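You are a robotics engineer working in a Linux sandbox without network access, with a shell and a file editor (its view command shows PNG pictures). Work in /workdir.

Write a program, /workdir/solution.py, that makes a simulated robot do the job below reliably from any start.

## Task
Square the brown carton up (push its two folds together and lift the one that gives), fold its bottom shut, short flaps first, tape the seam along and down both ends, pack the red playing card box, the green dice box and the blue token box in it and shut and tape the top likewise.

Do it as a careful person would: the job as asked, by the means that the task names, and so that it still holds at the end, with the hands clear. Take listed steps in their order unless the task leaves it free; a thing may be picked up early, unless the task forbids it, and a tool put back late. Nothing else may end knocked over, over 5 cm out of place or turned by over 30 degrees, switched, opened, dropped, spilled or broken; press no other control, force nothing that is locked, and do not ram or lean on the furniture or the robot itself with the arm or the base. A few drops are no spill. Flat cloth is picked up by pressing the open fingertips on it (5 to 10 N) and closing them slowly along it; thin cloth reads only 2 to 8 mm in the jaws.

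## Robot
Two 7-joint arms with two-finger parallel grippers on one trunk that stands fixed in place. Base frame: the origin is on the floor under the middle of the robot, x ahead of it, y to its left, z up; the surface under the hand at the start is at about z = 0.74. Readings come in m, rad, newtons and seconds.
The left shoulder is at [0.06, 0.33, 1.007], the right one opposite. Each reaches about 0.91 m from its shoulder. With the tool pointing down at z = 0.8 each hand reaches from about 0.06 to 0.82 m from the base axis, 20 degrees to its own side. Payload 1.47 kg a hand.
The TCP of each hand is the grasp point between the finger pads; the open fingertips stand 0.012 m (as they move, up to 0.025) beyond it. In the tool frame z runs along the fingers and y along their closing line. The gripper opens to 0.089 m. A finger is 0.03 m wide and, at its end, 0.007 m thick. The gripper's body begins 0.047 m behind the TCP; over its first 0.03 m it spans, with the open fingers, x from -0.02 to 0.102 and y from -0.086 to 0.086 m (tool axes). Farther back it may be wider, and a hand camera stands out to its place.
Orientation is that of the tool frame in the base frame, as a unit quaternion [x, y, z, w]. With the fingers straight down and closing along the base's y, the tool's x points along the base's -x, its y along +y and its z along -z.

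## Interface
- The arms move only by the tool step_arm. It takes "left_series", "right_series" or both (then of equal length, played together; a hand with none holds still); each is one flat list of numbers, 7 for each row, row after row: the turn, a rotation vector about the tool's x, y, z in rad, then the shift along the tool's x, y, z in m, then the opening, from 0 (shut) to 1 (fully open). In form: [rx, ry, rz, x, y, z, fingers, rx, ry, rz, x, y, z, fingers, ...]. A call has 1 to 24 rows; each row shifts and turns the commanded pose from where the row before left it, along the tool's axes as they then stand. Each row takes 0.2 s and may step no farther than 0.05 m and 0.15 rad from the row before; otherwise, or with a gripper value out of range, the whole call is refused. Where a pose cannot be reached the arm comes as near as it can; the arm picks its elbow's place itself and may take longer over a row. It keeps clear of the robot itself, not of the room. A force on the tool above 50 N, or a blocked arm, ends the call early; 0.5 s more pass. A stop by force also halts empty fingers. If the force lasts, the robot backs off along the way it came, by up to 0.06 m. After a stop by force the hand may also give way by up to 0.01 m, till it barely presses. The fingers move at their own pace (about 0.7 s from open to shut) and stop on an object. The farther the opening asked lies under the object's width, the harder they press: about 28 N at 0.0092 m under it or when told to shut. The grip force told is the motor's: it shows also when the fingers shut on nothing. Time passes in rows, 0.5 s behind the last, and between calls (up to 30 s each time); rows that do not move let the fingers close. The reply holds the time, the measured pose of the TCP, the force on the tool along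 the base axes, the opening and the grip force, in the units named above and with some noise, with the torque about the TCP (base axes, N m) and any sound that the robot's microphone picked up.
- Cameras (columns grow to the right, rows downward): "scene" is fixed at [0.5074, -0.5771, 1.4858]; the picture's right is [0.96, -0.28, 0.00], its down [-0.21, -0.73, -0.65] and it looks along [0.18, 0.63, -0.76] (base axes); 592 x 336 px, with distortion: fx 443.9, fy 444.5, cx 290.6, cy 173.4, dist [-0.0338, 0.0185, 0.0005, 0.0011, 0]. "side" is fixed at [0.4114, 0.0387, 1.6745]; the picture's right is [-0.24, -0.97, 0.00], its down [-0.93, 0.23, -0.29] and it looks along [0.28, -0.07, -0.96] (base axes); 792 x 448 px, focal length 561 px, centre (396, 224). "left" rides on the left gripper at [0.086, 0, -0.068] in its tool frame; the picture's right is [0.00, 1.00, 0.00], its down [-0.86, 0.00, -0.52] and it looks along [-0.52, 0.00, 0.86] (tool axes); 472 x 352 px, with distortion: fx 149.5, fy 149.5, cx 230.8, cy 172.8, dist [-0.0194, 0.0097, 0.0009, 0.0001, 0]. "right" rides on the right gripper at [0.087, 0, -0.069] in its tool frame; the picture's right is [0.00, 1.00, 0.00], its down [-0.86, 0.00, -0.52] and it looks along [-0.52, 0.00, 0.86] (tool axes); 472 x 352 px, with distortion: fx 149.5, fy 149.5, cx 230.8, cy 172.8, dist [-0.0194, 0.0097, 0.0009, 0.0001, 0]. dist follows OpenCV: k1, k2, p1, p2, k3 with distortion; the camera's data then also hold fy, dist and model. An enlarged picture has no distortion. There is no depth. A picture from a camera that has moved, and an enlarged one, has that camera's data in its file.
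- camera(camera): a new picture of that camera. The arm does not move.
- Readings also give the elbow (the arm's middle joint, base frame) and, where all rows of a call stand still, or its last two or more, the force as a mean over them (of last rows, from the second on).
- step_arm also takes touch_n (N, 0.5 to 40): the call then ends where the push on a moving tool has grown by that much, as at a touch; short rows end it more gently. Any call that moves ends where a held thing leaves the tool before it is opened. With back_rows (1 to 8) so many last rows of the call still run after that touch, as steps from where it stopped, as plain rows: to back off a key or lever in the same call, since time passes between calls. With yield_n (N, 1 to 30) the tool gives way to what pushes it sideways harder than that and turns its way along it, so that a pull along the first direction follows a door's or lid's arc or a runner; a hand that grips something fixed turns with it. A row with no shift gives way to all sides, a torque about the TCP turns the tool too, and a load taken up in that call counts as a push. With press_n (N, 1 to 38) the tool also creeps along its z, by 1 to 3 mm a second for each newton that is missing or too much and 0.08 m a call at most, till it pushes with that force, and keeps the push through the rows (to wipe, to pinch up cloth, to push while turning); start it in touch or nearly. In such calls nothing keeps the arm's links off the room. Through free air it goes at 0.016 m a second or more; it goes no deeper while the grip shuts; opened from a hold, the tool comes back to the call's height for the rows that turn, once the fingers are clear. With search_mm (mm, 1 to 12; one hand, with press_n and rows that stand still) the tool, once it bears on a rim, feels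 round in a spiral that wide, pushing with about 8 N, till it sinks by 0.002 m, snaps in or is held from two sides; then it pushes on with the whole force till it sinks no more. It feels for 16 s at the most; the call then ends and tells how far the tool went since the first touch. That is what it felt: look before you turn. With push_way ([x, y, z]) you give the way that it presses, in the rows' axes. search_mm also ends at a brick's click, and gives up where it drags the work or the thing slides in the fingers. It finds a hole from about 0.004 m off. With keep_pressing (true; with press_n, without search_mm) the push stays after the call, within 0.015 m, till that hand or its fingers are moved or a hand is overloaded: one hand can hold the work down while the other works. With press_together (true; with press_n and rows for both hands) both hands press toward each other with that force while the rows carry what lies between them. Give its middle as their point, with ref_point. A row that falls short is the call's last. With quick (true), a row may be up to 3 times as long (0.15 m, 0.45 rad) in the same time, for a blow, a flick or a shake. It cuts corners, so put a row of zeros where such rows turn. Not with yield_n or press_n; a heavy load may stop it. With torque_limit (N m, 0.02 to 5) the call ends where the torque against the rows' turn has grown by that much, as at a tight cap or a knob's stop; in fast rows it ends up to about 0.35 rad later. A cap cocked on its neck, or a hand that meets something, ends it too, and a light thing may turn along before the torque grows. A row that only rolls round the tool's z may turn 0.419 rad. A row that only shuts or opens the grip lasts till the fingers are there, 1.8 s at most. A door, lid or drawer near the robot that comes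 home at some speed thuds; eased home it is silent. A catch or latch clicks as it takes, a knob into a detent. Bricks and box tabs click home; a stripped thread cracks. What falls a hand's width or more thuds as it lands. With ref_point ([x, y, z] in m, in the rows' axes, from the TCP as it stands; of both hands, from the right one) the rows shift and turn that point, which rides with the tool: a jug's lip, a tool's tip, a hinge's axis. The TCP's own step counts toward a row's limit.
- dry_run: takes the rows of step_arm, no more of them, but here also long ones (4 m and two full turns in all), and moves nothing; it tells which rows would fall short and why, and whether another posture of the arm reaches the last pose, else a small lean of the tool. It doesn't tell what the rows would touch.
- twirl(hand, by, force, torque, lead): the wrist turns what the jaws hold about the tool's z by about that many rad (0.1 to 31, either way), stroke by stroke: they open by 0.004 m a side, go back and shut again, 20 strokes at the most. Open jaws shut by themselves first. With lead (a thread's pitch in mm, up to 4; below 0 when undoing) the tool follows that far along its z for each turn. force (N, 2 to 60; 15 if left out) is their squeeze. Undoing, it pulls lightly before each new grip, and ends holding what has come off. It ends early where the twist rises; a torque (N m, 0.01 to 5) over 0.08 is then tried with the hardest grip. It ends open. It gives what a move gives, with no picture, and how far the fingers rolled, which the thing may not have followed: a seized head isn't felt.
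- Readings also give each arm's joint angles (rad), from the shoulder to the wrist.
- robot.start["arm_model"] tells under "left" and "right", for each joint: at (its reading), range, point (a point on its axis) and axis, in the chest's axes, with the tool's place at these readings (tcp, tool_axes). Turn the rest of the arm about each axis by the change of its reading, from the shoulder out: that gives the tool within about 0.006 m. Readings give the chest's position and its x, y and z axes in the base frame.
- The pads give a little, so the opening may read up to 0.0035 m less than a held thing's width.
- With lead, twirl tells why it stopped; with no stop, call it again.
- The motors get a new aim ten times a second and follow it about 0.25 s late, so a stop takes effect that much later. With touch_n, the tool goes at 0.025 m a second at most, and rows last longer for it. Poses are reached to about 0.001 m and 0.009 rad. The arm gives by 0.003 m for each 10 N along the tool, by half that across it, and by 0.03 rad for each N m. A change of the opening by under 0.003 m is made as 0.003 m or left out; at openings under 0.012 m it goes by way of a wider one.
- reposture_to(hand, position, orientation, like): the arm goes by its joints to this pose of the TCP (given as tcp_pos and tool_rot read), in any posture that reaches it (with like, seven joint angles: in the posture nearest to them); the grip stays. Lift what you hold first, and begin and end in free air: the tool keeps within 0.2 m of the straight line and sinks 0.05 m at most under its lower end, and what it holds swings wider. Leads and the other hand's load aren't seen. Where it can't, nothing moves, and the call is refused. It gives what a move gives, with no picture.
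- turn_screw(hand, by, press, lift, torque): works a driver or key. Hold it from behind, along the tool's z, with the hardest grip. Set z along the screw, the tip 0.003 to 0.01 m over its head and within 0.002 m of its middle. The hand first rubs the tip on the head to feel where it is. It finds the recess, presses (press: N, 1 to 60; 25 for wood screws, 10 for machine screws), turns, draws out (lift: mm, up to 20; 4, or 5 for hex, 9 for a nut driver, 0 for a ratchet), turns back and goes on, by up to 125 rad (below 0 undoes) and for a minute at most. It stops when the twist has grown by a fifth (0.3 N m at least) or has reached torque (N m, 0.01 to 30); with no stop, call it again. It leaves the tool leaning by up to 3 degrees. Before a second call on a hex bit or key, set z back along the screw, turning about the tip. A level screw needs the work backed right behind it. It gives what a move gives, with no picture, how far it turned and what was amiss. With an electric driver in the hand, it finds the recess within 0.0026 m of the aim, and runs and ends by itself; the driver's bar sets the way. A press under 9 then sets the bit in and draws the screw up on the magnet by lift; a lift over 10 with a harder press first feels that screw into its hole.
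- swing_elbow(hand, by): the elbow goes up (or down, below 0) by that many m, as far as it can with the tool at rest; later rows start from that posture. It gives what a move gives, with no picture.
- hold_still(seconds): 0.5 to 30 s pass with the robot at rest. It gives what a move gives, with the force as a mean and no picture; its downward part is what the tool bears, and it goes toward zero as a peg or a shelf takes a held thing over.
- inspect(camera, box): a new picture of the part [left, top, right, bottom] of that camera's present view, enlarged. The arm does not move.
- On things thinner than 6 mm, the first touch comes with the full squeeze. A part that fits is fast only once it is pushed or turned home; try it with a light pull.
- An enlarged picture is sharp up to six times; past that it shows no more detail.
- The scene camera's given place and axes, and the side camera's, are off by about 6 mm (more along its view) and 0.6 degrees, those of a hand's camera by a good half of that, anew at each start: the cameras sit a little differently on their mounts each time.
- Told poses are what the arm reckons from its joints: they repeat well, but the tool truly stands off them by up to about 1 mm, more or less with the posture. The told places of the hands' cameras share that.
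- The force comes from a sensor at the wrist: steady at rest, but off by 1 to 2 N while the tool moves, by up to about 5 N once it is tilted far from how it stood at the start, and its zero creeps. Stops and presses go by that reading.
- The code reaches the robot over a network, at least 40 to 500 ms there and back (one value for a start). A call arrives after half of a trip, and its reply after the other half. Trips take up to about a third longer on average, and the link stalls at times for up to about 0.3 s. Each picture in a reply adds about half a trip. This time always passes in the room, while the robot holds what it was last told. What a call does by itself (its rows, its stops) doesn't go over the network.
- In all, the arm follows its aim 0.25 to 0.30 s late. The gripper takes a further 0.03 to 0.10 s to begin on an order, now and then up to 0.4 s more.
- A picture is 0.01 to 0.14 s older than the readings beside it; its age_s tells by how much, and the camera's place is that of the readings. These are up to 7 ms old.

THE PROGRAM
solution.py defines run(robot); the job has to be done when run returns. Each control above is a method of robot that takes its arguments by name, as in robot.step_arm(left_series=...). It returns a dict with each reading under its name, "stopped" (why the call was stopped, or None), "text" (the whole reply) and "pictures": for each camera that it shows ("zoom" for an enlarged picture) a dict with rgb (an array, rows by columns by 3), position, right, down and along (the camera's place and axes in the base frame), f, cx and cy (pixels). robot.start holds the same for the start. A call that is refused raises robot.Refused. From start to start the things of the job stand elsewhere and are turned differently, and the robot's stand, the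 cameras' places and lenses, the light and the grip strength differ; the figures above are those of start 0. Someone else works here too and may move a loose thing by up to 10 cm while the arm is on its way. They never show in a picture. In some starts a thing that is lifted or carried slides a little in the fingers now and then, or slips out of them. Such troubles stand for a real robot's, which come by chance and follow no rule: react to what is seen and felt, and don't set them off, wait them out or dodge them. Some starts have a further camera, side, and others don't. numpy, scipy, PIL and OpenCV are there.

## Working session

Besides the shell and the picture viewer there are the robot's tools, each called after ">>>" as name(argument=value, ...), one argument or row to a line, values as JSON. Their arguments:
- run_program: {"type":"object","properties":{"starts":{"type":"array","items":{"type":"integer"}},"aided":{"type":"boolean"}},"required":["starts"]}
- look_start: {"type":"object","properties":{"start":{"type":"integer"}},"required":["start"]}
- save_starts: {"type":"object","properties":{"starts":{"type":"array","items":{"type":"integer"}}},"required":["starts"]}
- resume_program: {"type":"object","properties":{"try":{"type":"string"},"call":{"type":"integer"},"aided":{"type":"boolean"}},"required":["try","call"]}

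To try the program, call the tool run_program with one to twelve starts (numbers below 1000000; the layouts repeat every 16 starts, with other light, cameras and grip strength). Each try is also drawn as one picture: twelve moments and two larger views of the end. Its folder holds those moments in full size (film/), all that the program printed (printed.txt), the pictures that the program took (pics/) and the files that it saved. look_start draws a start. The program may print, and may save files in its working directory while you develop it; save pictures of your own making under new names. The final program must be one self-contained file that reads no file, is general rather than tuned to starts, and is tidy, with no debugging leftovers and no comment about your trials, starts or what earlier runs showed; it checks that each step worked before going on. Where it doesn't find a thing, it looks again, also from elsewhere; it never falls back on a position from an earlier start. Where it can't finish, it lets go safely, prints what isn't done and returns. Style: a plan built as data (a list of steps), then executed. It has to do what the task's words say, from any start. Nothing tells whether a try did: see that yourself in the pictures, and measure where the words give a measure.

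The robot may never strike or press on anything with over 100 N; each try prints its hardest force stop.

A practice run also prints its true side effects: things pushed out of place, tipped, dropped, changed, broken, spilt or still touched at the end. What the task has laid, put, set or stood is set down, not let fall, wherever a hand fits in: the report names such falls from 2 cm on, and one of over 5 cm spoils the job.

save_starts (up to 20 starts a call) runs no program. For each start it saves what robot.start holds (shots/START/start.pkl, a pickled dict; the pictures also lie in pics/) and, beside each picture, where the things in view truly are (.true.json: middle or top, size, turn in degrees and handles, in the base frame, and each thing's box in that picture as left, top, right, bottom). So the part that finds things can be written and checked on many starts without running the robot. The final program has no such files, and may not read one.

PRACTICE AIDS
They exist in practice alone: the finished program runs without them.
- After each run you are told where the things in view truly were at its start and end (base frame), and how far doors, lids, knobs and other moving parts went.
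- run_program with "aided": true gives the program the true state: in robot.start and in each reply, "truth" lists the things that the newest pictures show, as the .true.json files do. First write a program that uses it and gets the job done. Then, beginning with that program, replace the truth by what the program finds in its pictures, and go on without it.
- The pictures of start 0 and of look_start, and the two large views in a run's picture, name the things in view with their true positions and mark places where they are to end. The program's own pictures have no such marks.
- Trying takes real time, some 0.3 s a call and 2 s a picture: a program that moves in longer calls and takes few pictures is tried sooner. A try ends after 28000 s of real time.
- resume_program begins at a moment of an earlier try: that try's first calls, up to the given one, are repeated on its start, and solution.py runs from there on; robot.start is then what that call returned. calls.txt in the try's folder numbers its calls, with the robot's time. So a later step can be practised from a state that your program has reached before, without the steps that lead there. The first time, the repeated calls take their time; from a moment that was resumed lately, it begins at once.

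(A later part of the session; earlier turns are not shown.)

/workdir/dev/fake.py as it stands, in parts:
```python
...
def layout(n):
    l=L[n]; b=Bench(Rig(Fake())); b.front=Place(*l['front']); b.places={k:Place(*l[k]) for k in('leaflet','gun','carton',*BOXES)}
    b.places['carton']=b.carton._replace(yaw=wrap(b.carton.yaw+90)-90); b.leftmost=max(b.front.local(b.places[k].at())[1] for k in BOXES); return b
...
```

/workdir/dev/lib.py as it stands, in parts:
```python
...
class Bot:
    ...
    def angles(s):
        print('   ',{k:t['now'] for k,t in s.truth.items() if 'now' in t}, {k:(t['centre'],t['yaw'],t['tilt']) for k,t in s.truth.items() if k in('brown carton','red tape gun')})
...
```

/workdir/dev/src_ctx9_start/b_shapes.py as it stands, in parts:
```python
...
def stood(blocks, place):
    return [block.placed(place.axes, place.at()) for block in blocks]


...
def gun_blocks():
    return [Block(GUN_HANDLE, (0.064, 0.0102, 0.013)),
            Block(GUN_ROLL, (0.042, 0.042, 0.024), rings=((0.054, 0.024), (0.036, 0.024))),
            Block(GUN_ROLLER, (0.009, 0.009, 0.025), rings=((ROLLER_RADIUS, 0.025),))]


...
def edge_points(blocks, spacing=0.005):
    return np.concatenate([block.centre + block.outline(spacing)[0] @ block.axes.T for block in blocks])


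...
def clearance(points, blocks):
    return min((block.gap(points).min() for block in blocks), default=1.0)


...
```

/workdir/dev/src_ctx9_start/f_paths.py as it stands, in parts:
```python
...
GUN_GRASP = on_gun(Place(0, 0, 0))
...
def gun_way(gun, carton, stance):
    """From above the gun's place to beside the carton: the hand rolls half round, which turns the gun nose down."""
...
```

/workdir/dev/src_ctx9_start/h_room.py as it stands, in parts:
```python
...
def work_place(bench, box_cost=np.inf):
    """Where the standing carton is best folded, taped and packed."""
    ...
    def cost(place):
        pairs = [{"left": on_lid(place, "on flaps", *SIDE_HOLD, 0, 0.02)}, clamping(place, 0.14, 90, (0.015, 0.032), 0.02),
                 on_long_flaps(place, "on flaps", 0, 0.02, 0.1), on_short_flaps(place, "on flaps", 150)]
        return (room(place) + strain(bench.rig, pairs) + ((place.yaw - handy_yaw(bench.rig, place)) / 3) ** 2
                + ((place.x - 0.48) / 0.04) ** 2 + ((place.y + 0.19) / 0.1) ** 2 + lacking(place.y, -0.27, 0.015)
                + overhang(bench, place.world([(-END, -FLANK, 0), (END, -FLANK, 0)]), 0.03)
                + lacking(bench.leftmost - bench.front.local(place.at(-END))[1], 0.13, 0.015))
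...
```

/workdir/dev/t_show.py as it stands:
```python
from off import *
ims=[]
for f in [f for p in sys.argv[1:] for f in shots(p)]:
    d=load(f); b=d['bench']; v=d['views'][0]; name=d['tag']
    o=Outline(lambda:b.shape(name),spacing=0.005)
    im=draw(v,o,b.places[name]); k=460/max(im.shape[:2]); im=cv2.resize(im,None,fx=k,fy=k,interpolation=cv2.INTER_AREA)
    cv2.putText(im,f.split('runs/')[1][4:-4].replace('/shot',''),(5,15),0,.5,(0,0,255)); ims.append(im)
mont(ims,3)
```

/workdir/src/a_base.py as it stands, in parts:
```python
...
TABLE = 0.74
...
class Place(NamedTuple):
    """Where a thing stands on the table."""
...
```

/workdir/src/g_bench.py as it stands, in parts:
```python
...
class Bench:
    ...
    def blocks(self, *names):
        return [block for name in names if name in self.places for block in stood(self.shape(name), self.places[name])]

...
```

```bash
cd /workdir/dev; grep -n "^11[2-9] \|^12[0-4] " ../runs/059_start10/log.txt | cut -c1-420; python t_show.py '059_start10/shot_0112*' '059_start10/shot_0124*' '059_start10/shot_0129*' '059_start10/shot_0139*'; cat truth.py | head -30
```

```text
100:112 SIGHT gun True [ 0.59  -0.603 15.485] err 0.8 1.6 0.5
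101:113 t232 take_gun R F[0.3 1.5 0.1] w48.6/0 e1.2 sw45 q[-0.2  0.2 -1.1] 
102:114 SIGHT gun True [ 0.591 -0.604 15.525] err 2.2 1.2 0.5
103:115 t237 take_gun R F[0.3 0.3 0.1] w48.6/0 e0.8 sw47 q[-0.3  0.1 -1.1] 
104:116 t238 take_gun>seize R F[0.1 0.7 0. ] w22.0/25 e1.0 sw47 q[-0.3  0.1 -1.1] 
105:117 t241 take_gun R F[ 0.1  0.7 -4.1] w22.0/25 e1.5 sw46 q[-0.2  0.2 -1.1] 
106:118 t245 take_gun R F[-0.1  0.7  0.7] w0.0/20 e40.3 sw49 q[-0.6  0.6 -1.7] TEXT heard: thud | stopped in row 19 (right hand): the held thing left the tool; the commanded pose is now the measured one
107:118 TROUBLE Failure('the tape gun is not between the fingers') check_holds:808<play:796<move:775<take_gun:1604
108:119 t246 let_go>let_go>back_off L F[-0.2  1.  -0.5] w88.6/0 e0.3 sw3 q[0.1 1.  1.4] R F[-0.3  0.6  0. ] w0.0/20 e0.5 sw49 q[-0.6  0.6 -1.7] 
109:120 t248 let_go>let_go>back_off L F[ 0.2  1.  -0.6] w88.6/0 e0.5 sw3 q[0.1 1.2 1.4] 
110:121 t252 take_gun>approach R F[0.  0.6 0.1] w49.3/0 e0.7 sw39 q[ 0.   0.6 -1. ] 
111:122 t254 take_gun R F[-0.2  0.3  0.3] w49.3/0 e1.3 sw42 q[-0.   0.3 -1.1] 
112:124 SIGHT gun False [ 0.59  -0.603 15.485] err 115.8 135.6 -85.5
NAMES={'red':'red playing card box','green':'green dice box','blue':'blue token box','gun':'red tape gun'}
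def err(a,b,per=360): return '%.1f %.1f %.1f'%(1e3*(a.x-b.x),1e3*(a.y-b.y),wrap(a.yaw-b.yaw,per))
def carton_truth(T):
    """centre, axes (u, v, h toward the top) and wall angle"""
    th=T['left wall']['now'] if 'left wall' in T else T['right wall']['now'] if 'right wall' in T else 180-T['back wall']['now'] if 'back wall' in T else None
    if th is None: return None
    W=carton_blocks('upright',th)[:4]; A=[];B=[]
    for w,k,blk in zip(('front','right','back','left'),('brown carton','right wall','back wall','left wall'),W):
        c=blk.centre*(1,1,0)
        if k in T: A.append(c); B.append(T[k]['centre'])
        for e,s in(('top',-1),('bottom',1)):
            if f'{w} {e} flap' in T: A.append(c+s*blk.half[2]*Z); B.append(T[f'{w} {e} flap']['pivot'])
    if len(A)<4: return None
    A=np.array(A);B=np.array(B); r=Rotation.align_vectors(B-B.mean(0),A-A.mean(0))[0].as_matrix()
    return B.mean(0)-r@A.mean(0),r,th
def carton_error(T,bench,f):
    c=carton_truth(T)
    if c is None: return ''
    c,r,th=c; e='bottom' if bench.lower==0 else 'top'; order=('front','right','back','left') if e=='bottom' else ('back','right','front','left')
    return 'ERR %s z %.1f | walls %.0f flaps %s'%(err(f.place,Place(c[0],c[1],yaw_of(r[:,0]))),1e3*(c[2]-TABLE-MIDDLE[bench.stance]),th,[round(T[f'{w} {e} flap']['now']) if f'{w} {e} flap' in T else None for w in order])
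```

View /workdir/m.png

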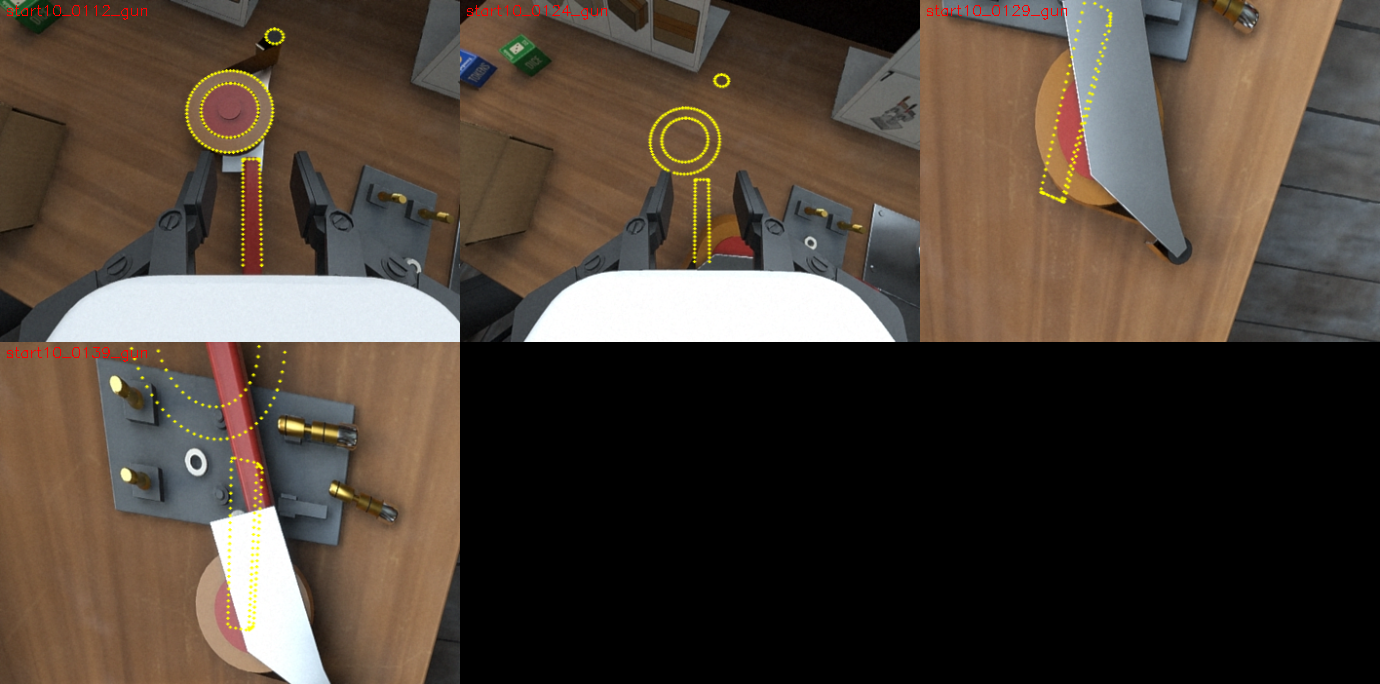

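```bash
cd /workdir; cat runs/059_start10/printed.txt | cut -c1-600 | tail; echo ----; cat runs/059_start11/printed.txt | cut -c1-600 | tail; echo; grep -l "not between the fingers" runs/*/log.txt; grep -h -B2 "not between the fingers" runs/*/log.txt | cut -c1-330
```

```text
take the tape gun: the tape gun is not between the fingers
take the tape gun: not found: tape gun
take the tape gun: not found: tape gun
take the tape gun: not found: tape gun
GAVE UP 8 take the tape gun
0@0 1@14 2@22 3@22 4@36 5@65 6@84 7@96 8@107 t 617 real 1406
----
pack the green dice box: the green dice box is not where it was
pack the green dice box: the green dice box is not between the fingers
pack the green dice box: the green dice box is not where it was
pack the green dice box: the green dice box is not where it was
GAVE UP 16 pack the green dice box
0@0 1@14 2@22 3@22 4@37 5@68 6@90 7@102 8@113 9@125 10@172 11@184 12@189 13@207 14@225 15@237 16@259 t 684 real 1320

runs/053_start2/log.txt
runs/055_start2/log.txt
runs/059_start10/log.txt
runs/059_start11/log.txt
114 t210 tape>approach>reposture R F[ 0.2 -0.7 -4.6] w22.1/28 e93.9 sw52 q[-1.   1.1 -2.5] 
115 t211 tape>approach R F[ 0.  -0.2 -0.6] w0.0/20 e0.3 sw52 q[-1.   1.1 -2.5] TEXT heard: thud | stopped in row 5 (right hand): the held thing left the tool; the commanded pose is now the measured one
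115 TROUBLE Failure('the tape gun is not between the fingers') check_holds:784<play:772<move:751<approach:854<tape:1523
--
115 t207 take_gun>seize R F[0.6 0.  0.1] w22.1/28 e0.6 sw49 q[-1.1  0.1 -0.2] 
116 t210 take_gun R F[ 0.2 -0.3 -0.6] w0.0/22 e0.4 sw52 q[-1.1  0.2 -0.2] TEXT stopped in row 10 (right hand): the held thing left the tool; the commanded pose is now the measured one
116 TROUBLE Failure('the tape gun is not between the fingers') check_holds:790<play:778<move:757<shift:793<take_gun:1550
--
267 t472 pack>pick_up L F[-0.1  0.  -2.1] w58.0/16 e2.2 sw-10 q[ 0.4  1.3 -1.7] 
268 t474 pack>approach L F[0.2 0.5 0.1] w52.9/0 e207.4 sw-7 q[ 0.3  1.  -0.8] TEXT heard: thud | stopped in row 8 (left hand): the held thing left the tool; the commanded pose is now the measured one
268 TROUBLE Failure('the red playing card box is not between the fingers') check_holds:790<play:778<move:757<approach:863<pack:1776
--
117 t241 take_gun R F[ 0.1  0.7 -4.1] w22.0/25 e1.5 sw46 q[-0.2  0.2 -1.1] 
118 t245 take_gun R F[-0.1  0.7  0.7] w0.0/20 e40.3 sw49 q[-0.6  0.6 -1.7] TEXT heard: thud | stopped in row 19 (right hand): the held thing left the tool; the commanded pose is now the measured one
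118 TROUBLE Failure('the tape gun is not between the fingers') check_holds:808<play:796<move:775<take_gun:1604
--
281 t617 pack>pick_up R F[ 0.1  0.4 -0.8] w54.4/13 e0.7 sw0 q[-0.   1.3  1.2] 
282 t619 pack>approach R F[-0.2 -0.1 -0.5] w50.3/0 e145.2 sw0 q[0.  1.1 0.5] TEXT heard: thud | stopped in row 6 (right hand): the held thing left the tool; the commanded pose is now the measured one
282 TROUBLE Failure('the green dice box is not between the fingers') check_holds:808<play:796<move:775<approach:881<pack:1832
```

View /workdir/runs/059_start10/film.png

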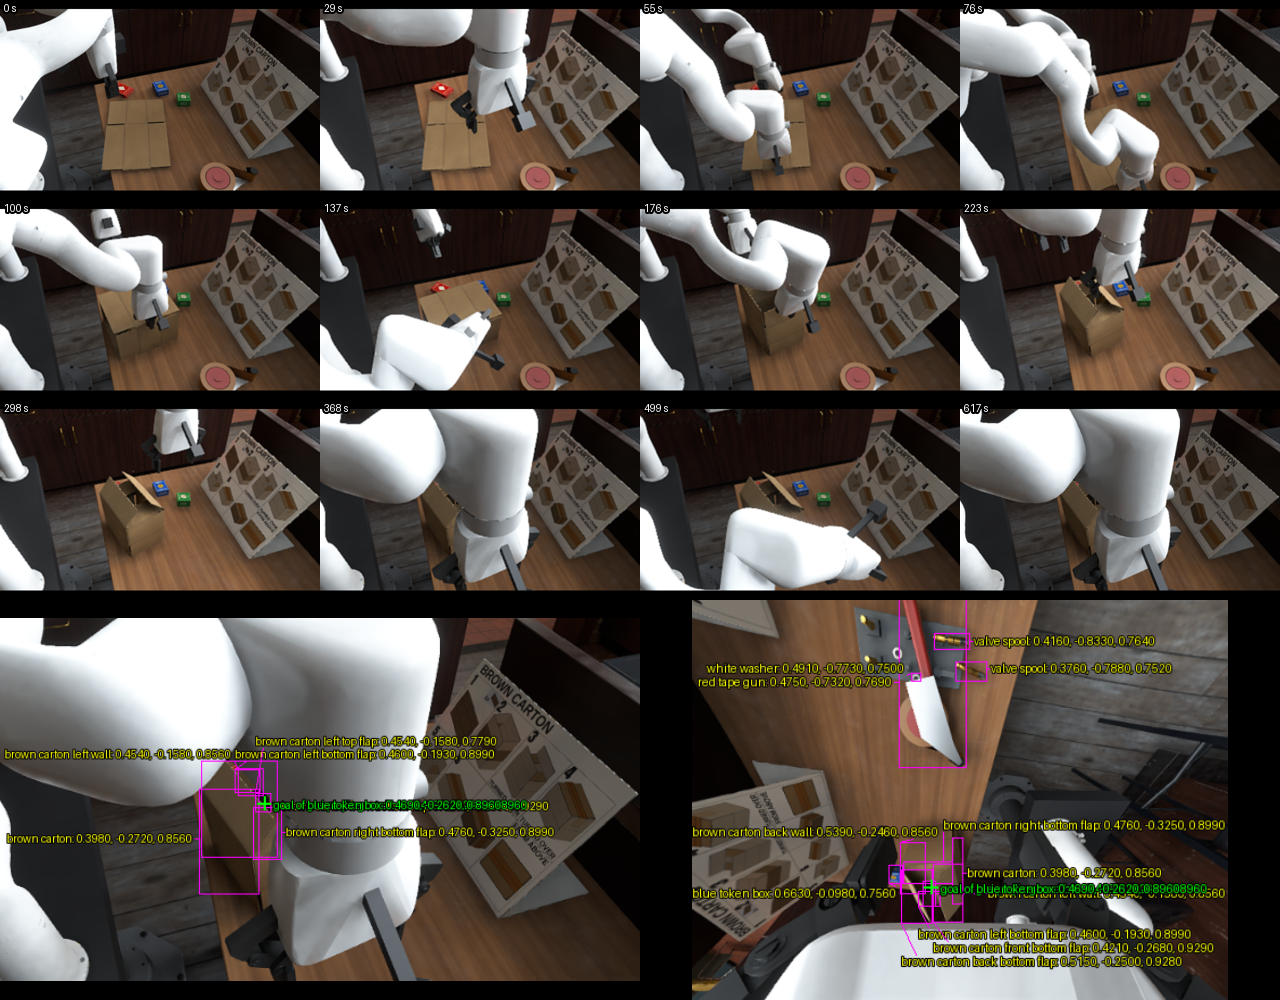

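```bash
cd /workdir; cp -r src dev/src_ctx10_start; sed -n 1,135p src/a_base.py; grep -n "    def \|\"\"\"" src/a_base.py | sed -n '/class Arm/,$p' | head -5; grep -n -A1 "    def " src/a_base.py | sed -n '/__init__/,$p' | cut -c1-170
```

```text
"""Square a flat carton, tape its bottom, pack three boxes and tape its top.

The job is the list PLAN at the end of this file. Everything is found with the two hand
cameras just before it is touched, and every step checks its own result.
Lengths are in metres, angles in degrees unless they are joint angles.
"""
import itertools
import re
from contextlib import suppress
from functools import cached_property, lru_cache, partial
from operator import itemgetter
from typing import NamedTuple

import cv2
import numpy as np
from scipy.ndimage import uniform_filter
from scipy.optimize import least_squares
from scipy.spatial.transform import Rotation

X, Y, Z = np.eye(3)
HANDS = ("left", "right")
SIDE = {"left": -1, "right": 1}  # the end of the carton, along its length, that each hand works at
TABLE = 0.74
FREE_AIR = 0.34  # from this height over the table on, a hand may swing freely,
GUN_HANG = 0.15  # and this much higher with the tape gun
FULL_OPENING = 0.0888
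FULL_STRETCH = 0.63
LINK_RADIUS = 0.046


class Failure(Exception):
    """A step did not work."""


# ---------------------------------------------------------------------------- geometry

def unit(v):
    return np.asarray(v, float) / np.linalg.norm(v)


def cos(degrees):
    return np.cos(np.radians(degrees))


def sin(degrees):
    return np.sin(np.radians(degrees))


def heading(yaw):
    return np.array([cos(yaw), sin(yaw), 0.0])


def yaw_of(v):
    return np.degrees(np.arctan2(v[1], v[0]))


def wrap(angle, period=360.0):
    return (angle + period / 2) % period - period / 2


def lacking(value, needed, unit_of_cost):
    """The cost of values that fall short of what is needed."""
    return np.sum((np.maximum(needed - np.asarray(value), 0) / unit_of_cost) ** 2)


def turn_vector(rot):
    return Rotation.from_matrix(rot).as_rotvec()


def turn_matrix(vector):
    return Rotation.from_rotvec(vector).as_matrix()


def tool_axes(z, x):
    """The tool's orientation with its fingers along z and its camera side toward x."""
    z = unit(z)
    x = unit(x - z * (x @ z))
    return np.column_stack([x, np.cross(z, x), z])


def leaning(toward, tilt, camera=None):
    """Fingers down, the wrist tilted toward a level direction; the camera on that side unless given."""
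    return tool_axes(-Z * cos(tilt) - toward * sin(tilt), toward if camera is None else camera)


class Pose(NamedTuple):
    """An aim for one hand: the TCP, the tool's axes and the opening from 0 to 1."""
    pos: np.ndarray
    rot: np.ndarray
    grip: float

    def moved(self, shift):
        return self._replace(pos=self.pos + shift)

    def opened(self, grip):
        return self._replace(grip=grip)


class Place(NamedTuple):
    """Where a thing stands on the table."""
    x: float
    y: float
    yaw: float

    @property
    def along(self):
        return heading(self.yaw)

    @property
    def across(self):
        return heading(self.yaw + 90)

    @property
    def axes(self):
        return np.column_stack([self.along, self.across, Z])

    def at(self, along=0.0, across=0.0, height=0.0):
        return np.array([self.x, self.y, TABLE + height]) + along * self.along + across * self.across

    def world(self, points):
        return np.asarray(points, float) @ self.axes.T + self.at()

    def local(self, points):
        return (np.asarray(points, float) - self.at()) @ self.axes

    def shifted(self, along=0.0, across=0.0, turn=0.0):
        return Place(*self.at(along, across)[:2], self.yaw + turn)

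    def toward(self, other, share):
        return Place(*(np.array(self) + share * np.array([other.x - self.x, other.y - self.y, wrap(other.yaw - self.yaw)])))

    def distance(self, other):
        return np.hypot(self.x - other.x, self.y - other.y)


174:    def __init__(self, hand, model, chest):
175-        self.hand = hand
--
184:    def forward(self, joints):
185-        """The TCP, the tool's axes, and a point on each joint's axis with its direction."""
--
195:    def links(self, joints):
196-        """The middles of balls of LINK_RADIUS that enclose the elbow, the forearm and the wrist."""
--
202:    def swivel(self, joints):
203-        """How far the elbow is swung outward from straight up."""
--
210:    def stretch(self, pose):
211-        """How far the wrist is from the shoulder in a pose."""
--
215:    def twist(self, pose):
216-        """How far the camera is turned outward from straight ahead of the arm; the wrist can do from -180 to 160."""
--
219:    def way_round(self, start, goal):
220-        """Poses from one with the fingers downward to another, turning the way round that the wrist allows."""
--
228:    def within_reach(self, pose):
229-        """The pose, drawn level toward the shoulder as far as need be."""
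--
236:    def lifted(self, pose, height):
237-        """The pose at no less than a height over the table, and within reach."""
--
240:    def postures(self, pose, swivel):
241-        """The sets of joint angles that give a pose with the elbow swung out by an angle."""
--
254:    def solve(self, joints, pose, swivel=None):
255-        """The nearest joint angles for a pose, within their limits unless a swivel is asked for; None if there are none."""
--
273:    def room(self, joints):
274-        return np.minimum(joints - self.limits[:, 0], self.limits[:, 1] - joints)
--
276:    def effort(self, joints, path, elbow, obstacles):
277-        """The cost of following a path from a posture: for joints that near their stops or race, an elbow astray, and near misses."""
```

```bash
cd /workdir; cat dev/fake.py; cat dev/off.py; cat dev/ed.py
```

```text
"""kinematic dry run: python fake.py layouts [v] [stop=n]"""
from off import *
import traceback
L=pickle.load(open('/workdir/dev/layouts.pkl','rb'))
START=pickle.load(open('/workdir/shots/9/start.pkl','rb'))
WEIGHT=np.ones(7); LOGS=[]; VERB='v' in sys.argv
class Fake:
    class Refused(Exception): pass
    def __init__(s):
        s.start=START; s.rep=[]; s.arms={h:Arm(h,START['arm_model'][h],np.array(START['chest position'])) for h in HANDS}
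        s.q={h:np.array(START[h+'_joint angles']) for h in HANDS}; s.g=dict(left=1,right=1); s.t=0
        s.cmd={h:s.arms[h].forward(s.q[h])[:2] for h in HANDS}; s.start=dict(START,**s.reply())
    def reply(s,text=''):
        r=dict(t=s.t,text=text,stopped=None)
        for h in HANDS:
            p,R=s.arms[h].forward(s.q[h])[:2]
            r.update({h+'_tcp_pos':p,h+'_tool_rot':Rotation.from_matrix(R).as_quat(),h+'_wrist_force':np.zeros(3),h+'_gripper_width':s.g[h]*FULL_OPENING,h+'_joint angles':s.q[h]})
        return r
    def where(s): return '>'.join([f.name for f in traceback.extract_stack() if f.filename=='<string>' and f.name not in('play','move','call','shift','grip','perform','<lambda>')])
    def note(s,h):
        a=s.arms[h]; q=s.q[h]; p,R,P,_=a.forward(q)
        LOGS.append(dict(w=s.w,h=h,q=q,sw=a.swivel(q),P=P,pose=Pose(p,R,s.g[h]),room=np.minimum(q-a.limits[:,0],a.limits[:,1]-q)))
        if s.check: s.check(LOGS[-1])
    check=None
    def step_arm(s,**a):
        rows={h:np.reshape(a[h+'_series'],(-1,7)) for h in HANDS if h+'_series' in a}; s.w=s.where()
        for i in range(len(next(iter(rows.values())))):
            s.t+=.2
            for h,r in rows.items():
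                p,R=s.cmd[h]; p,R=s.cmd[h]=p+R@r[i,3:6],R@turn_matrix(r[i,:3]); s.g[h]+=np.clip(r[i,6]-s.g[h],-.28,.28); arm=s.arms[h]; q=s.q[h]
                for k in range(25):
                    pos,rot,P,A=arm.forward(q); e=np.r_[p-pos,turn_vector(R@rot.T)]
                    if np.linalg.norm(e)<2e-4: break
                    J=np.vstack([np.cross(A,pos-P).T,A.T])*WEIGHT; dq=WEIGHT*(J.T@np.linalg.solve(J@J.T+1e-4*np.eye(6),e))
                    q=np.clip(q+dq*min(1,.1/abs(dq).max()),arm.limits[:,0],arm.limits[:,1])
                s.q[h]=q; s.note(h)
                if np.linalg.norm(e)>.004:
                    print('   SHORT',s.w,h,np.round(q,1)); s.cmd[h]=(pos,rot); return s.reply('out of reach')
        s.t+=.7; s.say(rows); return s.reply()
    def say(s,hs):
        if VERB: print(s.w,*['%s sw%.0f %s'%(h[0],s.arms[h].swivel(s.q[h]),np.round(s.q[h],1)) for h in hs])
    def reposture_to(s,hand,position,orientation,like):
        s.w=s.where(); q0=s.q[hand]; s.rep.append(s.w.split('>')[0][:6]+hand[0].upper())
        for k in np.linspace(0,1,9)[1:]: s.q[hand]=q0+k*(np.array(like)-q0); s.note(hand)
        s.cmd[hand]=s.arms[hand].forward(s.q[hand])[:2]; s.t+=3; s.say([hand]); return s.reply()
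def layout(n):
    l=L[n]; b=Bench(Rig(Fake())); b.front=Place(*l['front']); b.places={k:Place(*l[k]) for k in('leaflet','gun','carton',*BOXES)}
    b.places['carton']=b.carton._replace(yaw=wrap(b.carton.yaw+90)-90); b.leftmost=max(b.front.local(b.places[k].at())[1] for k in BOXES); return b
Bench.sight_carton=lambda s,*a,**k:s.doubts.clear() or True; Bench.sight=lambda *a,**k:True; Rig.picture=lambda *a,**k:None
def _bear(s,poses_at,gap,*a): s.move(**poses_at(max(np.max(gap),-.004))); return np.broadcast_to(gap,len(poses_at(0)))
Rig.bear=_bear; Rig.check_holds=lambda s:None; Rig.width=lambda s,h:.022
import off; off.seam_is_taped=lambda b:True; off.print=print
Bench.in_hand=lambda s,hand,g: Pose((TABLE*Z-g.pos)@g.rot,g.rot.T,s.rig.aim[hand].grip)
class Loud(list):
    def __contains__(s,x): return True
def _force(s,hand):
    f=sys._getframe(1)
    if f.f_code.co_name=='roll_along': l=f.f_locals; return 6.5*(Z*cos(l['facing'])+l['place'].along*sin(l['facing']))
    return np.zeros(3)
Rig.force=_force
def segd(a,b,c,d):
    A=np.linspace(a,b,8);B=np.linspace(c,d,8); return np.linalg.norm(A[:,None]-B,axis=-1).min()
def dry(n,stop=99):
    b=layout(n); b.rig.sounds=Loud(); b.rig.reading.update(left_grasp_force=20,right_grasp_force=20); last={}; worst={}; T=[b.rig.robot.t]
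    def flag(k,e,v,lim):
        if v<lim: worst[k]=min(worst.get(k,(9e9,)),(v,e['w'].split('>')[-1][:6]+e['h'][0].upper()))
    def check(e):
        h=e['h']; last[h]=e; P=e['P']; o=last.get(HANDS[h=='left'])
        flag('J%d'%(e['room'].argmin()+1),e,e['room'].min(),.12); flag('sw-',e,e['sw'],-35); flag('sw+',e,-e['sw'],-100)
        arm=np.concatenate([np.linspace(P[3],P[5],6),np.linspace(P[5],e['pose'].pos-.15*e['pose'].rot[:,2],4)])
        flag('armz',e,arm[:,2].min()-TABLE,.12); flag('mast',e,np.linalg.norm(arm[:,:2]-(-.1,0),axis=1).min(),.2)
        e['L']=b.rig.arms[h].links(e['q']); flag('armleaf',e,clearance(e['L'],b.blocks('leaflet'))-LINK_RADIUS,.015); flag('armcarton',e,clearance(e['L'],b.blocks('carton'))-LINK_RADIUS,.012)
        pts=hand_points(round(float(e['pose'].grip),1))[::5]@e['pose'].rot.T+e['pose'].pos
        if b.rig.holding[h]=='gun':
            g=on_gun(Place(0,0,0)); gp=(edge_points(stood(gun_blocks(),Place(0,0,0)),.02)-g.pos)@g.rot@e['pose'].rot.T+e['pose'].pos; pts=np.r_[pts,gp]
            if 'repost' in e['w']: flag('guncarton',e,clearance(gp,b.blocks('carton')),.04); flag('gunlow',e,gp[:,2].min()-TABLE,.12)
        e['pts']=pts
        for k in b.places:
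            if k in b.packed or k==b.rig.holding[h] or k=='gun' and 'gun' in e['w'] or k in cur.arguments or 'slide_box' in e['w'] and k in BOXES: continue
            if k=='carton' and not any(w in e['w'] for w in('repost','approach','stand_by','gun')) or k=='carton' and 'rise' in e['w']: continue
            flag(k,e,clearance(pts,b.blocks(k)),.008 if k!='carton' else .003)
        if o:
            flag('hands',e,min(clearance(pts,hand_blocks(o['pose'])),clearance(o['pts'],hand_blocks(e['pose']))),.008)
            flag('arms',e,np.linalg.norm(e['L'][:,None]-o['L'],axis=-1).min()-2*LINK_RADIUS,.02)
    next(b.overviews()); b.rig.robot.check=check; out=[]
    for i,cur in list(enumerate(PLAN))[2:stop]:
        try: cur.action(b,*cur.arguments)
        except Failure as e: out.append('%d FAIL %s'%(i,e)); b.rig.holding=dict.fromkeys(HANDS); stop=0
        out+=['%d %s %s %s'%(i,w,k,'%.1f'%v if k[0] in 'Js' else int(1e3*v)) for k,(v,w) in worst.items()]; worst.clear()
        if not stop: break
    print('L%d'%n,np.round(b.carton,2),'t%.0f'%b.rig.robot.t,'rep',','.join(b.rig.robot.rep) if 'r' in sys.argv else len(b.rig.robot.rep),' | '.join(out))
if __name__=='__main__':
    stop=[int(a[5:]) for a in sys.argv if a.startswith('stop=')]
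    for n in [int(a) for a in sys.argv[1:] if a.isdigit()] or range(16): dry(n,*stop)
"""offline helpers: from off import *"""
import glob,pickle,time,sys
exec(''.join(open(f).read() for f in sorted(glob.glob('/workdir/src/*.py'))))
exec(open('/workdir/dev/truth.py').read())
_h=open('/workdir/dev/harness.py').read(); exec(_h[_h.index('def rich'):_h.index('def fresh')])
np.set_printoptions(precision=4, suppress=True, linewidth=170)
def load(f):
    d=rich(pickle.load(open(f,'rb')))
    if 'bench' in d:
        b=Bench(object.__new__(Rig)); b.__dict__.update(d['bench']); d['bench']=b; return d
    V=[]
    for v in d['views']:
        w=View(v['rgb'],v['position'],v['axes'],v['focal'],v['centre']-0.5,hand_blocks(Pose(*v['pose']))[1:])
        w.pose=Pose(*v['pose']); w.hand=v.get('hand'); V.append(w)
    d['views']=V; return d
def shots(pat): return sorted(glob.glob('/workdir/runs/'+pat+'.pkl'))
def tplace(T,k):
    if k=='flat':
        if 'brown carton' in T: k='brown carton'
        else:
            p=Place(*T['inside']['top'][:2],T['inside']['yaw']); return p.shifted(0,0.0395)
    k=NAMES.get(k,k)
    return Place(*T[k]['centre'][:2],T[k]['yaw'])
def draw(view,o=None,place=None,angles=None,k=1,col=(0,255,255)):
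    im=cv2.resize(np.ascontiguousarray(view.rgb[...,::-1]).astype(np.uint8),None,fx=k,fy=k,interpolation=cv2.INTER_CUBIC)
    if o is not None:
        B,P,_=o.placed(place,o.angles if angles is None else angles)
        for p in view.project(P[view.shows(P,B)]): cv2.circle(im,tuple(int(x) for x in np.round(((p+0.5)*k-0.5)*16)),16,col,-1,cv2.LINE_AA,4)
    return im
def mont(ims,cols=2,out='/workdir/m.png'):
    h=max(i.shape[0] for i in ims); w=max(i.shape[1] for i in ims); R=(len(ims)+cols-1)//cols; M=np.zeros((h*R,w*cols,3),np.uint8)
    for n,i in enumerate(ims): M[n//cols*h:n//cols*h+i.shape[0],n%cols*w:n%cols*w+i.shape[1]]=i
    cv2.imwrite(out,M)
def show_fit(d,k=1,fit=None):
    b=d['bench']; f=fit or d['fit']; a=b.angles.copy(); a[list(d['args'][2])]=f.angles
    o=Outline(lambda:carton_blocks(b.stance,a[0],a[1:],b.lower))
    return [draw(v,o,f.place,k=k) for v in d['views']]
cv2.setNumThreads(1)
def _p(f): return '/workdir/src/'+f+('' if f.endswith('.py') else '.py')
def sub(f,a,b):
    s=open(_p(f)).read(); assert a in s,(f,a); open(_p(f),'w').write(s.replace(a,b))
def cut(f,a,z,b):
    s=open(_p(f)).read(); i=s.index(a); j=s.index(z,i) if z else len(s); open(_p(f),'w').write(s[:i]+b+s[j:])
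```

```bash
cd /workdir; sed -n 136,172p src/a_base.py; sed -n 210,240p src/a_base.py; cat src/h_room.py; cat > dev/t_gw.py <<'E'
from fake import *
GP=(edge_points(stood(gun_blocks(),Place(0,0,0)),.02)-GUN_GRASP.pos)@GUN_GRASP.rot
for n in range(16):
    b=layout(n); b.places['carton']=work_place(b); b.stance='on flaps'; b.angles[:]=90,50,90,50,90; g=b.places['gun']
    way=gun_way(g,b.carton,b.stance); out=[]
    for p in way:
        pts=GP@p.rot.T+p.pos; pts[:,2]+=TABLE+.05-pts[:,2].min()
        out.append('%3.0f'%(1e3*clearance(pts,b.blocks('carton','leaflet'))))
    print(n,np.round(g,2),np.round(b.carton,2),*out,np.round(way[-1].pos-way[0].pos,2))
E
cd dev; python t_gw.py
```

```text
def subdivided(starts, ways, step, turn):
    """For each hand, the poses from its start through its way, in short rows that keep the hands in time."""
    paths = {hand: [starts[hand]] for hand in ways}
    for goals in zip(*ways.values()):
        legs = [(path, path[-1], goal.pos - path[-1].pos, turn_vector(path[-1].rot.T @ goal.rot), goal.grip)
                for path, goal in zip(paths.values(), goals)]
        count = int(np.ceil(max(max(np.linalg.norm(shift) / step, np.linalg.norm(twist) / turn, 1.0)
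                                for _, _, shift, twist, _ in legs) - 1e-6))
        for path, start, shift, twist, grip in legs:
            path += [Pose(start.pos + shift * share, start.rot @ turn_matrix(twist * share), grip)
                     for share in np.arange(1, count + 1) / count]
    return {hand: path[1:] for hand, path in paths.items()}


def tip_length(grip):
    """How far the fingertips stand beyond the TCP."""
    return 0.0245 - 0.0122 * grip ** 2


def touching(point, normal, rot, grip, gap=0.0):
    """The pose in which the fingertips meet a surface at a point, or stand off it by a gap."""
    corners = np.array([(x, side * (grip * FULL_OPENING / 2 + y), tip_length(grip) - back)
                        for x in (-0.015, 0.015) for side in (-1, 1)
                        for y, back in ((0.0, 0.0), (0.006, 0.0), (0.0125, 0.009))]) @ rot.T
    height = corners @ normal
    weight = np.exp((height.min() - height) / 0.002)
    contact = weight @ corners / weight.sum()
    return Pose(point - contact + normal * (contact @ normal - height.min() + gap), rot, grip)


# ---------------------------------------------------------------------------- the arms

EASY_ANGLES = np.array([(-2.5, -1.7, -2.5, 0.25, -1.8, -0.6, -2.8), (2.5, 1.7, 2.5, 2.85, 1.8, 2.7, 2.8)])


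class Arm:
    """Kinematics of one arm, used to choose its posture and to tell what it can reach."""
    def stretch(self, pose):
        """How far the wrist is from the shoulder in a pose."""
        line = (pose.pos - self.shoulder) @ pose.rot
        return np.hypot(np.hypot(line[0], line[1]) - 0.076, line[2] - 0.247)

    def twist(self, pose):
        """How far the camera is turned outward from straight ahead of the arm; the wrist can do from -180 to 160."""
        return wrap(SIDE[self.hand] * (yaw_of(pose.pos - self.shoulder) - yaw_of(np.cross(Z, pose.rot[:, 1]))) + 12) - 12

    def way_round(self, start, goal):
        """Poses from one with the fingers downward to another, turning the way round that the wrist allows."""
        turn = np.radians(wrap(yaw_of(goal.pos - self.shoulder) - yaw_of(start.pos - self.shoulder))
                          - SIDE[self.hand] * (self.twist(goal) - self.twist(start))) * Z
        lean = turn_vector((turn_matrix(turn) @ start.rot).T @ goal.rot)
        return [self.within_reach(Pose(start.pos + share * (goal.pos - start.pos),
                                       turn_matrix(share * turn) @ start.rot @ turn_matrix(share * lean), goal.grip))
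                for share in (0.2, 0.4, 0.6, 0.8)] + [goal]

    def within_reach(self, pose):
        """The pose, drawn level toward the shoulder as far as need be."""
        for _ in range(40):
            if self.stretch(pose) < FULL_STRETCH - 0.015:
                break
            pose = pose.moved(0.01 * unit((self.shoulder - pose.pos) * (1, 1, 0)))
        return pose

    def lifted(self, pose, height):
        """The pose at no less than a height over the table, and within reach."""
        return self.within_reach(pose.moved(max(TABLE + height - pose.pos[2], 0) * Z))

    def postures(self, pose, swivel):


# ---------------------------------------------------------------------------- choosing where to work

def cheapest(cost, start, reach, turn):
    """The place of least cost around a start, on ever finer grids."""
    for share in (1, 0.3, 0.1):
        steps = np.linspace(-share, share, 7)
        start = min((Place(start.x + x * reach, start.y + y * reach, start.yaw + yaw * turn)
                     for x in steps for y in steps for yaw in (steps[::2] if turn else [0])), key=cost)
    return start


def strain(rig, pairs):
    """The cost of poses that stretch the arms or fold them tight."""
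    stretches = np.array([rig.arms[hand].stretch(pose) for pair in pairs for hand, pose in pair.items()])
    return lacking(FULL_STRETCH - stretches, 0.03, 0.012) + lacking(stretches, 0.2, 0.015)


def crowding(bench, footprint, wanted, box_cost=np.inf):
    """The cost, as a function of its place, of bringing a footprint of blocks near the things on the table."""
    things = [(edge_points(bench.blocks(name), 0.012), *((0.01, box_cost) if name in BOXES else (0.005, np.inf)))
              for name in bench.places if name != "carton" and name not in bench.packed]
    return lambda place: sum(min(lacking(clearance(place.local(points), footprint), wanted, weight), most)
                             for points, weight, most in things)


def overhang(bench, points, wanted):
    """The cost of points that are not well on the table."""
    depth, left, _ = bench.front.local(points).T
    return lacking(depth, wanted, 0.008) + lacking(bench.leftmost - left, 0.0, 0.01)


def handy_yaw(rig, place):
    """The carton's heading that suits the right wrist when it tapes, and keeps it clear of the left arm."""
    return 0.68 * yaw_of(place.at() - rig.arms["right"].shoulder) - 88


def squaring_cost(bench):
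    """The cost, as a function of the flat carton's place, of squaring it there."""
    room = crowding(bench, [Block(np.array([-0.017, 0, 0]), (0.187, 0.116, 0.06)), Block(0.005 * X, (0.21, 0.02, 0.06))], 0.02)

    def cost(flat):
        base = flat.shifted(-WIDTH / 2)
        pairs = [on_folds(base, 0, -0.017), {"right": on_folds(base, 135, 0)["right"]}, clamping(base, FLANK, 0, (0.02, 0.04), 0)]
        return (room(flat) + strain(bench.rig, pairs) + ((flat.yaw + 90) / 15) ** 2 + ((flat.x - 0.5) / 0.08) ** 2
                + overhang(bench, flat.world([(-0.17, -0.05, 0), (0.17, -0.05, 0)]), 0.04))
    return cost


WORK_ROOM = [Block(np.zeros(3), (END + 0.02, 0.125, 0.06)), Block(0.1 * Z, (0.2, 0.1, 0.04)), Block(0.2 * Z, (0.3, 0.16, 0.1))]


def work_place(bench, box_cost=np.inf):
    """Where the standing carton is best folded, taped and packed."""
    room = crowding(bench, WORK_ROOM, 0.025, box_cost)

    def cost(place):
        pairs = [{"left": on_lid(place, "on flaps", *SIDE_HOLD, 0, 0.02)}, clamping(place, 0.14, 90, (0.015, 0.032), 0.02),
                 on_long_flaps(place, "on flaps", 0, 0.02, 0.1), on_short_flaps(place, "on flaps", 150)]
        return (room(place) + strain(bench.rig, pairs) + ((place.yaw - handy_yaw(bench.rig, place)) / 3) ** 2
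                + ((place.x - 0.48) / 0.04) ** 2 + ((place.y + 0.19) / 0.1) ** 2 + lacking(place.y, -0.27, 0.015)
                + overhang(bench, place.world([(-END, -FLANK, 0), (END, -FLANK, 0)]), 0.03)
                + lacking(bench.leftmost - bench.front.local(place.at(-END))[1], 0.13, 0.015))
    return cheapest(cost, Place(0.5, -0.2, -78), 0.18, 18)


def sliding_route(bench, goal):
    """Places that take the flat carton toward a goal, round the other things, as far as one stroke can turn it."""
    room, start = crowding(bench, [Block(np.zeros(3), (0.172, 0.117, 0.06))], 0.025), bench.carton
    reach = min(1.0, 45 / max(abs(wrap(goal.yaw - start.yaw)), 1))

    def detour(direct):
        return cheapest(lambda place: room(place) + (place.distance(direct) / 0.04) ** 2
                        + overhang(bench, place.world([(-0.07, 0, 0), (0.07, 0, 0)]), 0.04), direct, 0.09, 0)
    return [start] + [goal if share == 1 else detour(start.toward(goal, share)) for share in np.linspace(0, reach, 6)[1:]]


def sliding_spots(bench, route):
    """Where along the flat carton the left and the right hand best press to take it along a route."""
    def cost(spots):
        pairs = [on_flat(bench.rig, place, spots, 0) for place in route]
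        apart = []
        for pair, (hand, other) in itertools.product(pairs, (HANDS, HANDS[::-1])):
            arm = Place(*pair[hand].pos[:2], yaw_of(pair[hand].pos - bench.rig.arms[hand].shoulder))
            ahead, aside, _ = arm.local(pair[other].pos)
            apart.append(max(ahead, SIDE[hand] * aside))
        return (strain(bench.rig, pairs) + lacking(apart, 0.15, 0.01) + lacking(np.ptp(spots), 0.22, 0.02) + (sum(spots) / 0.1) ** 2
                + overhang(bench, [place.at(along) for place in route for along in spots], 0.03))
    return min(itertools.permutations(np.linspace(-0.15, 0.15, 11), 2), key=cost)
0 [ 0.66 -0.45 30.  ] [  0.51  -0.18 -82.8 ] 126  94  73  64  65  39  31  61 101 [-0.09  0.08  0.09]
1 [ 0.6  -0.49 10.  ] [  0.45  -0.21 -76.8 ] 152 107  93  79  77  53  39  62 101 [-0.05  0.08  0.09]
2 [ 0.74 -0.38 20.  ] [  0.49  -0.15 -76.8 ] 141 108 104  81  73  70  41  59 101 [-0.16  0.03  0.09]
3 [ 0.5  -0.68 -8.  ] [  0.46  -0.28 -84.  ] 184 154  96  90 116  77  63  73 101 [0.03 0.17 0.09]
4 [ 0.54 -0.43 11.  ] [  0.46  -0.16 -74.4 ]  73  75  69  61  51  29  32  59 101 [0.03 0.07 0.09]
5 [ 0.49 -0.65  1.  ] [  0.46  -0.31 -88.8 ]  51  66  91  94  75  48  45  66 101 [0.02 0.12 0.09]
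6 [ 0.53 -0.63 13.  ] [  0.46  -0.27 -84.  ] 143  95  95 112  83  55  52  70 101 [-0.01  0.15  0.09]
7 [ 0.4  -0.65  0.  ] [  0.5   -0.31 -88.8 ] 118 111 110  95  60  44  46  66 101 [0.15 0.12 0.09]
8 [  0.59  -0.63 350.  ] [  0.49  -0.27 -87.6 ] 135 104  76 108 100  75  52  67 101 [-0.05  0.12  0.09]
9 [  0.72  -0.46 -10.  ] [  0.49  -0.22 -84.  ] 120 139 102  73  62  65  44  55 101 [-0.15  0.01  0.09]
10 [ 0.6 -0.6 10. ] [  0.47  -0.26 -84.  ]  88  73 104 104  97  63  49  68 101 [-0.06  0.13  0.09]
11 [  0.56  -0.55 350.  ] [  0.46  -0.25 -81.6 ] 129  98  88  75  73  57  39  60 101 [-0.02  0.06  0.09]
12 [ 0.66 -0.41  0.  ] [  0.46  -0.21 -78.  ] 115  95  68  48  47  55  31  53 101 [-0.1  -0.01  0.09]
13 [ 0.48 -0.53 15.  ] [  0.45  -0.24 -79.2 ]  95  97  77  69  43  26  35  61 101 [0.05 0.09 0.09]
14 [  0.57  -0.52 350.  ] [  0.45  -0.21 -76.8 ] 126  98  60  89  88  65  46  64 101 [-0.01  0.09  0.09]
15 [  0.64  -0.44 340.  ] [  0.51  -0.18 -84.  ] 109 102  74  59  59  63  36  56 101 [-0.05  0.02  0.09]
```

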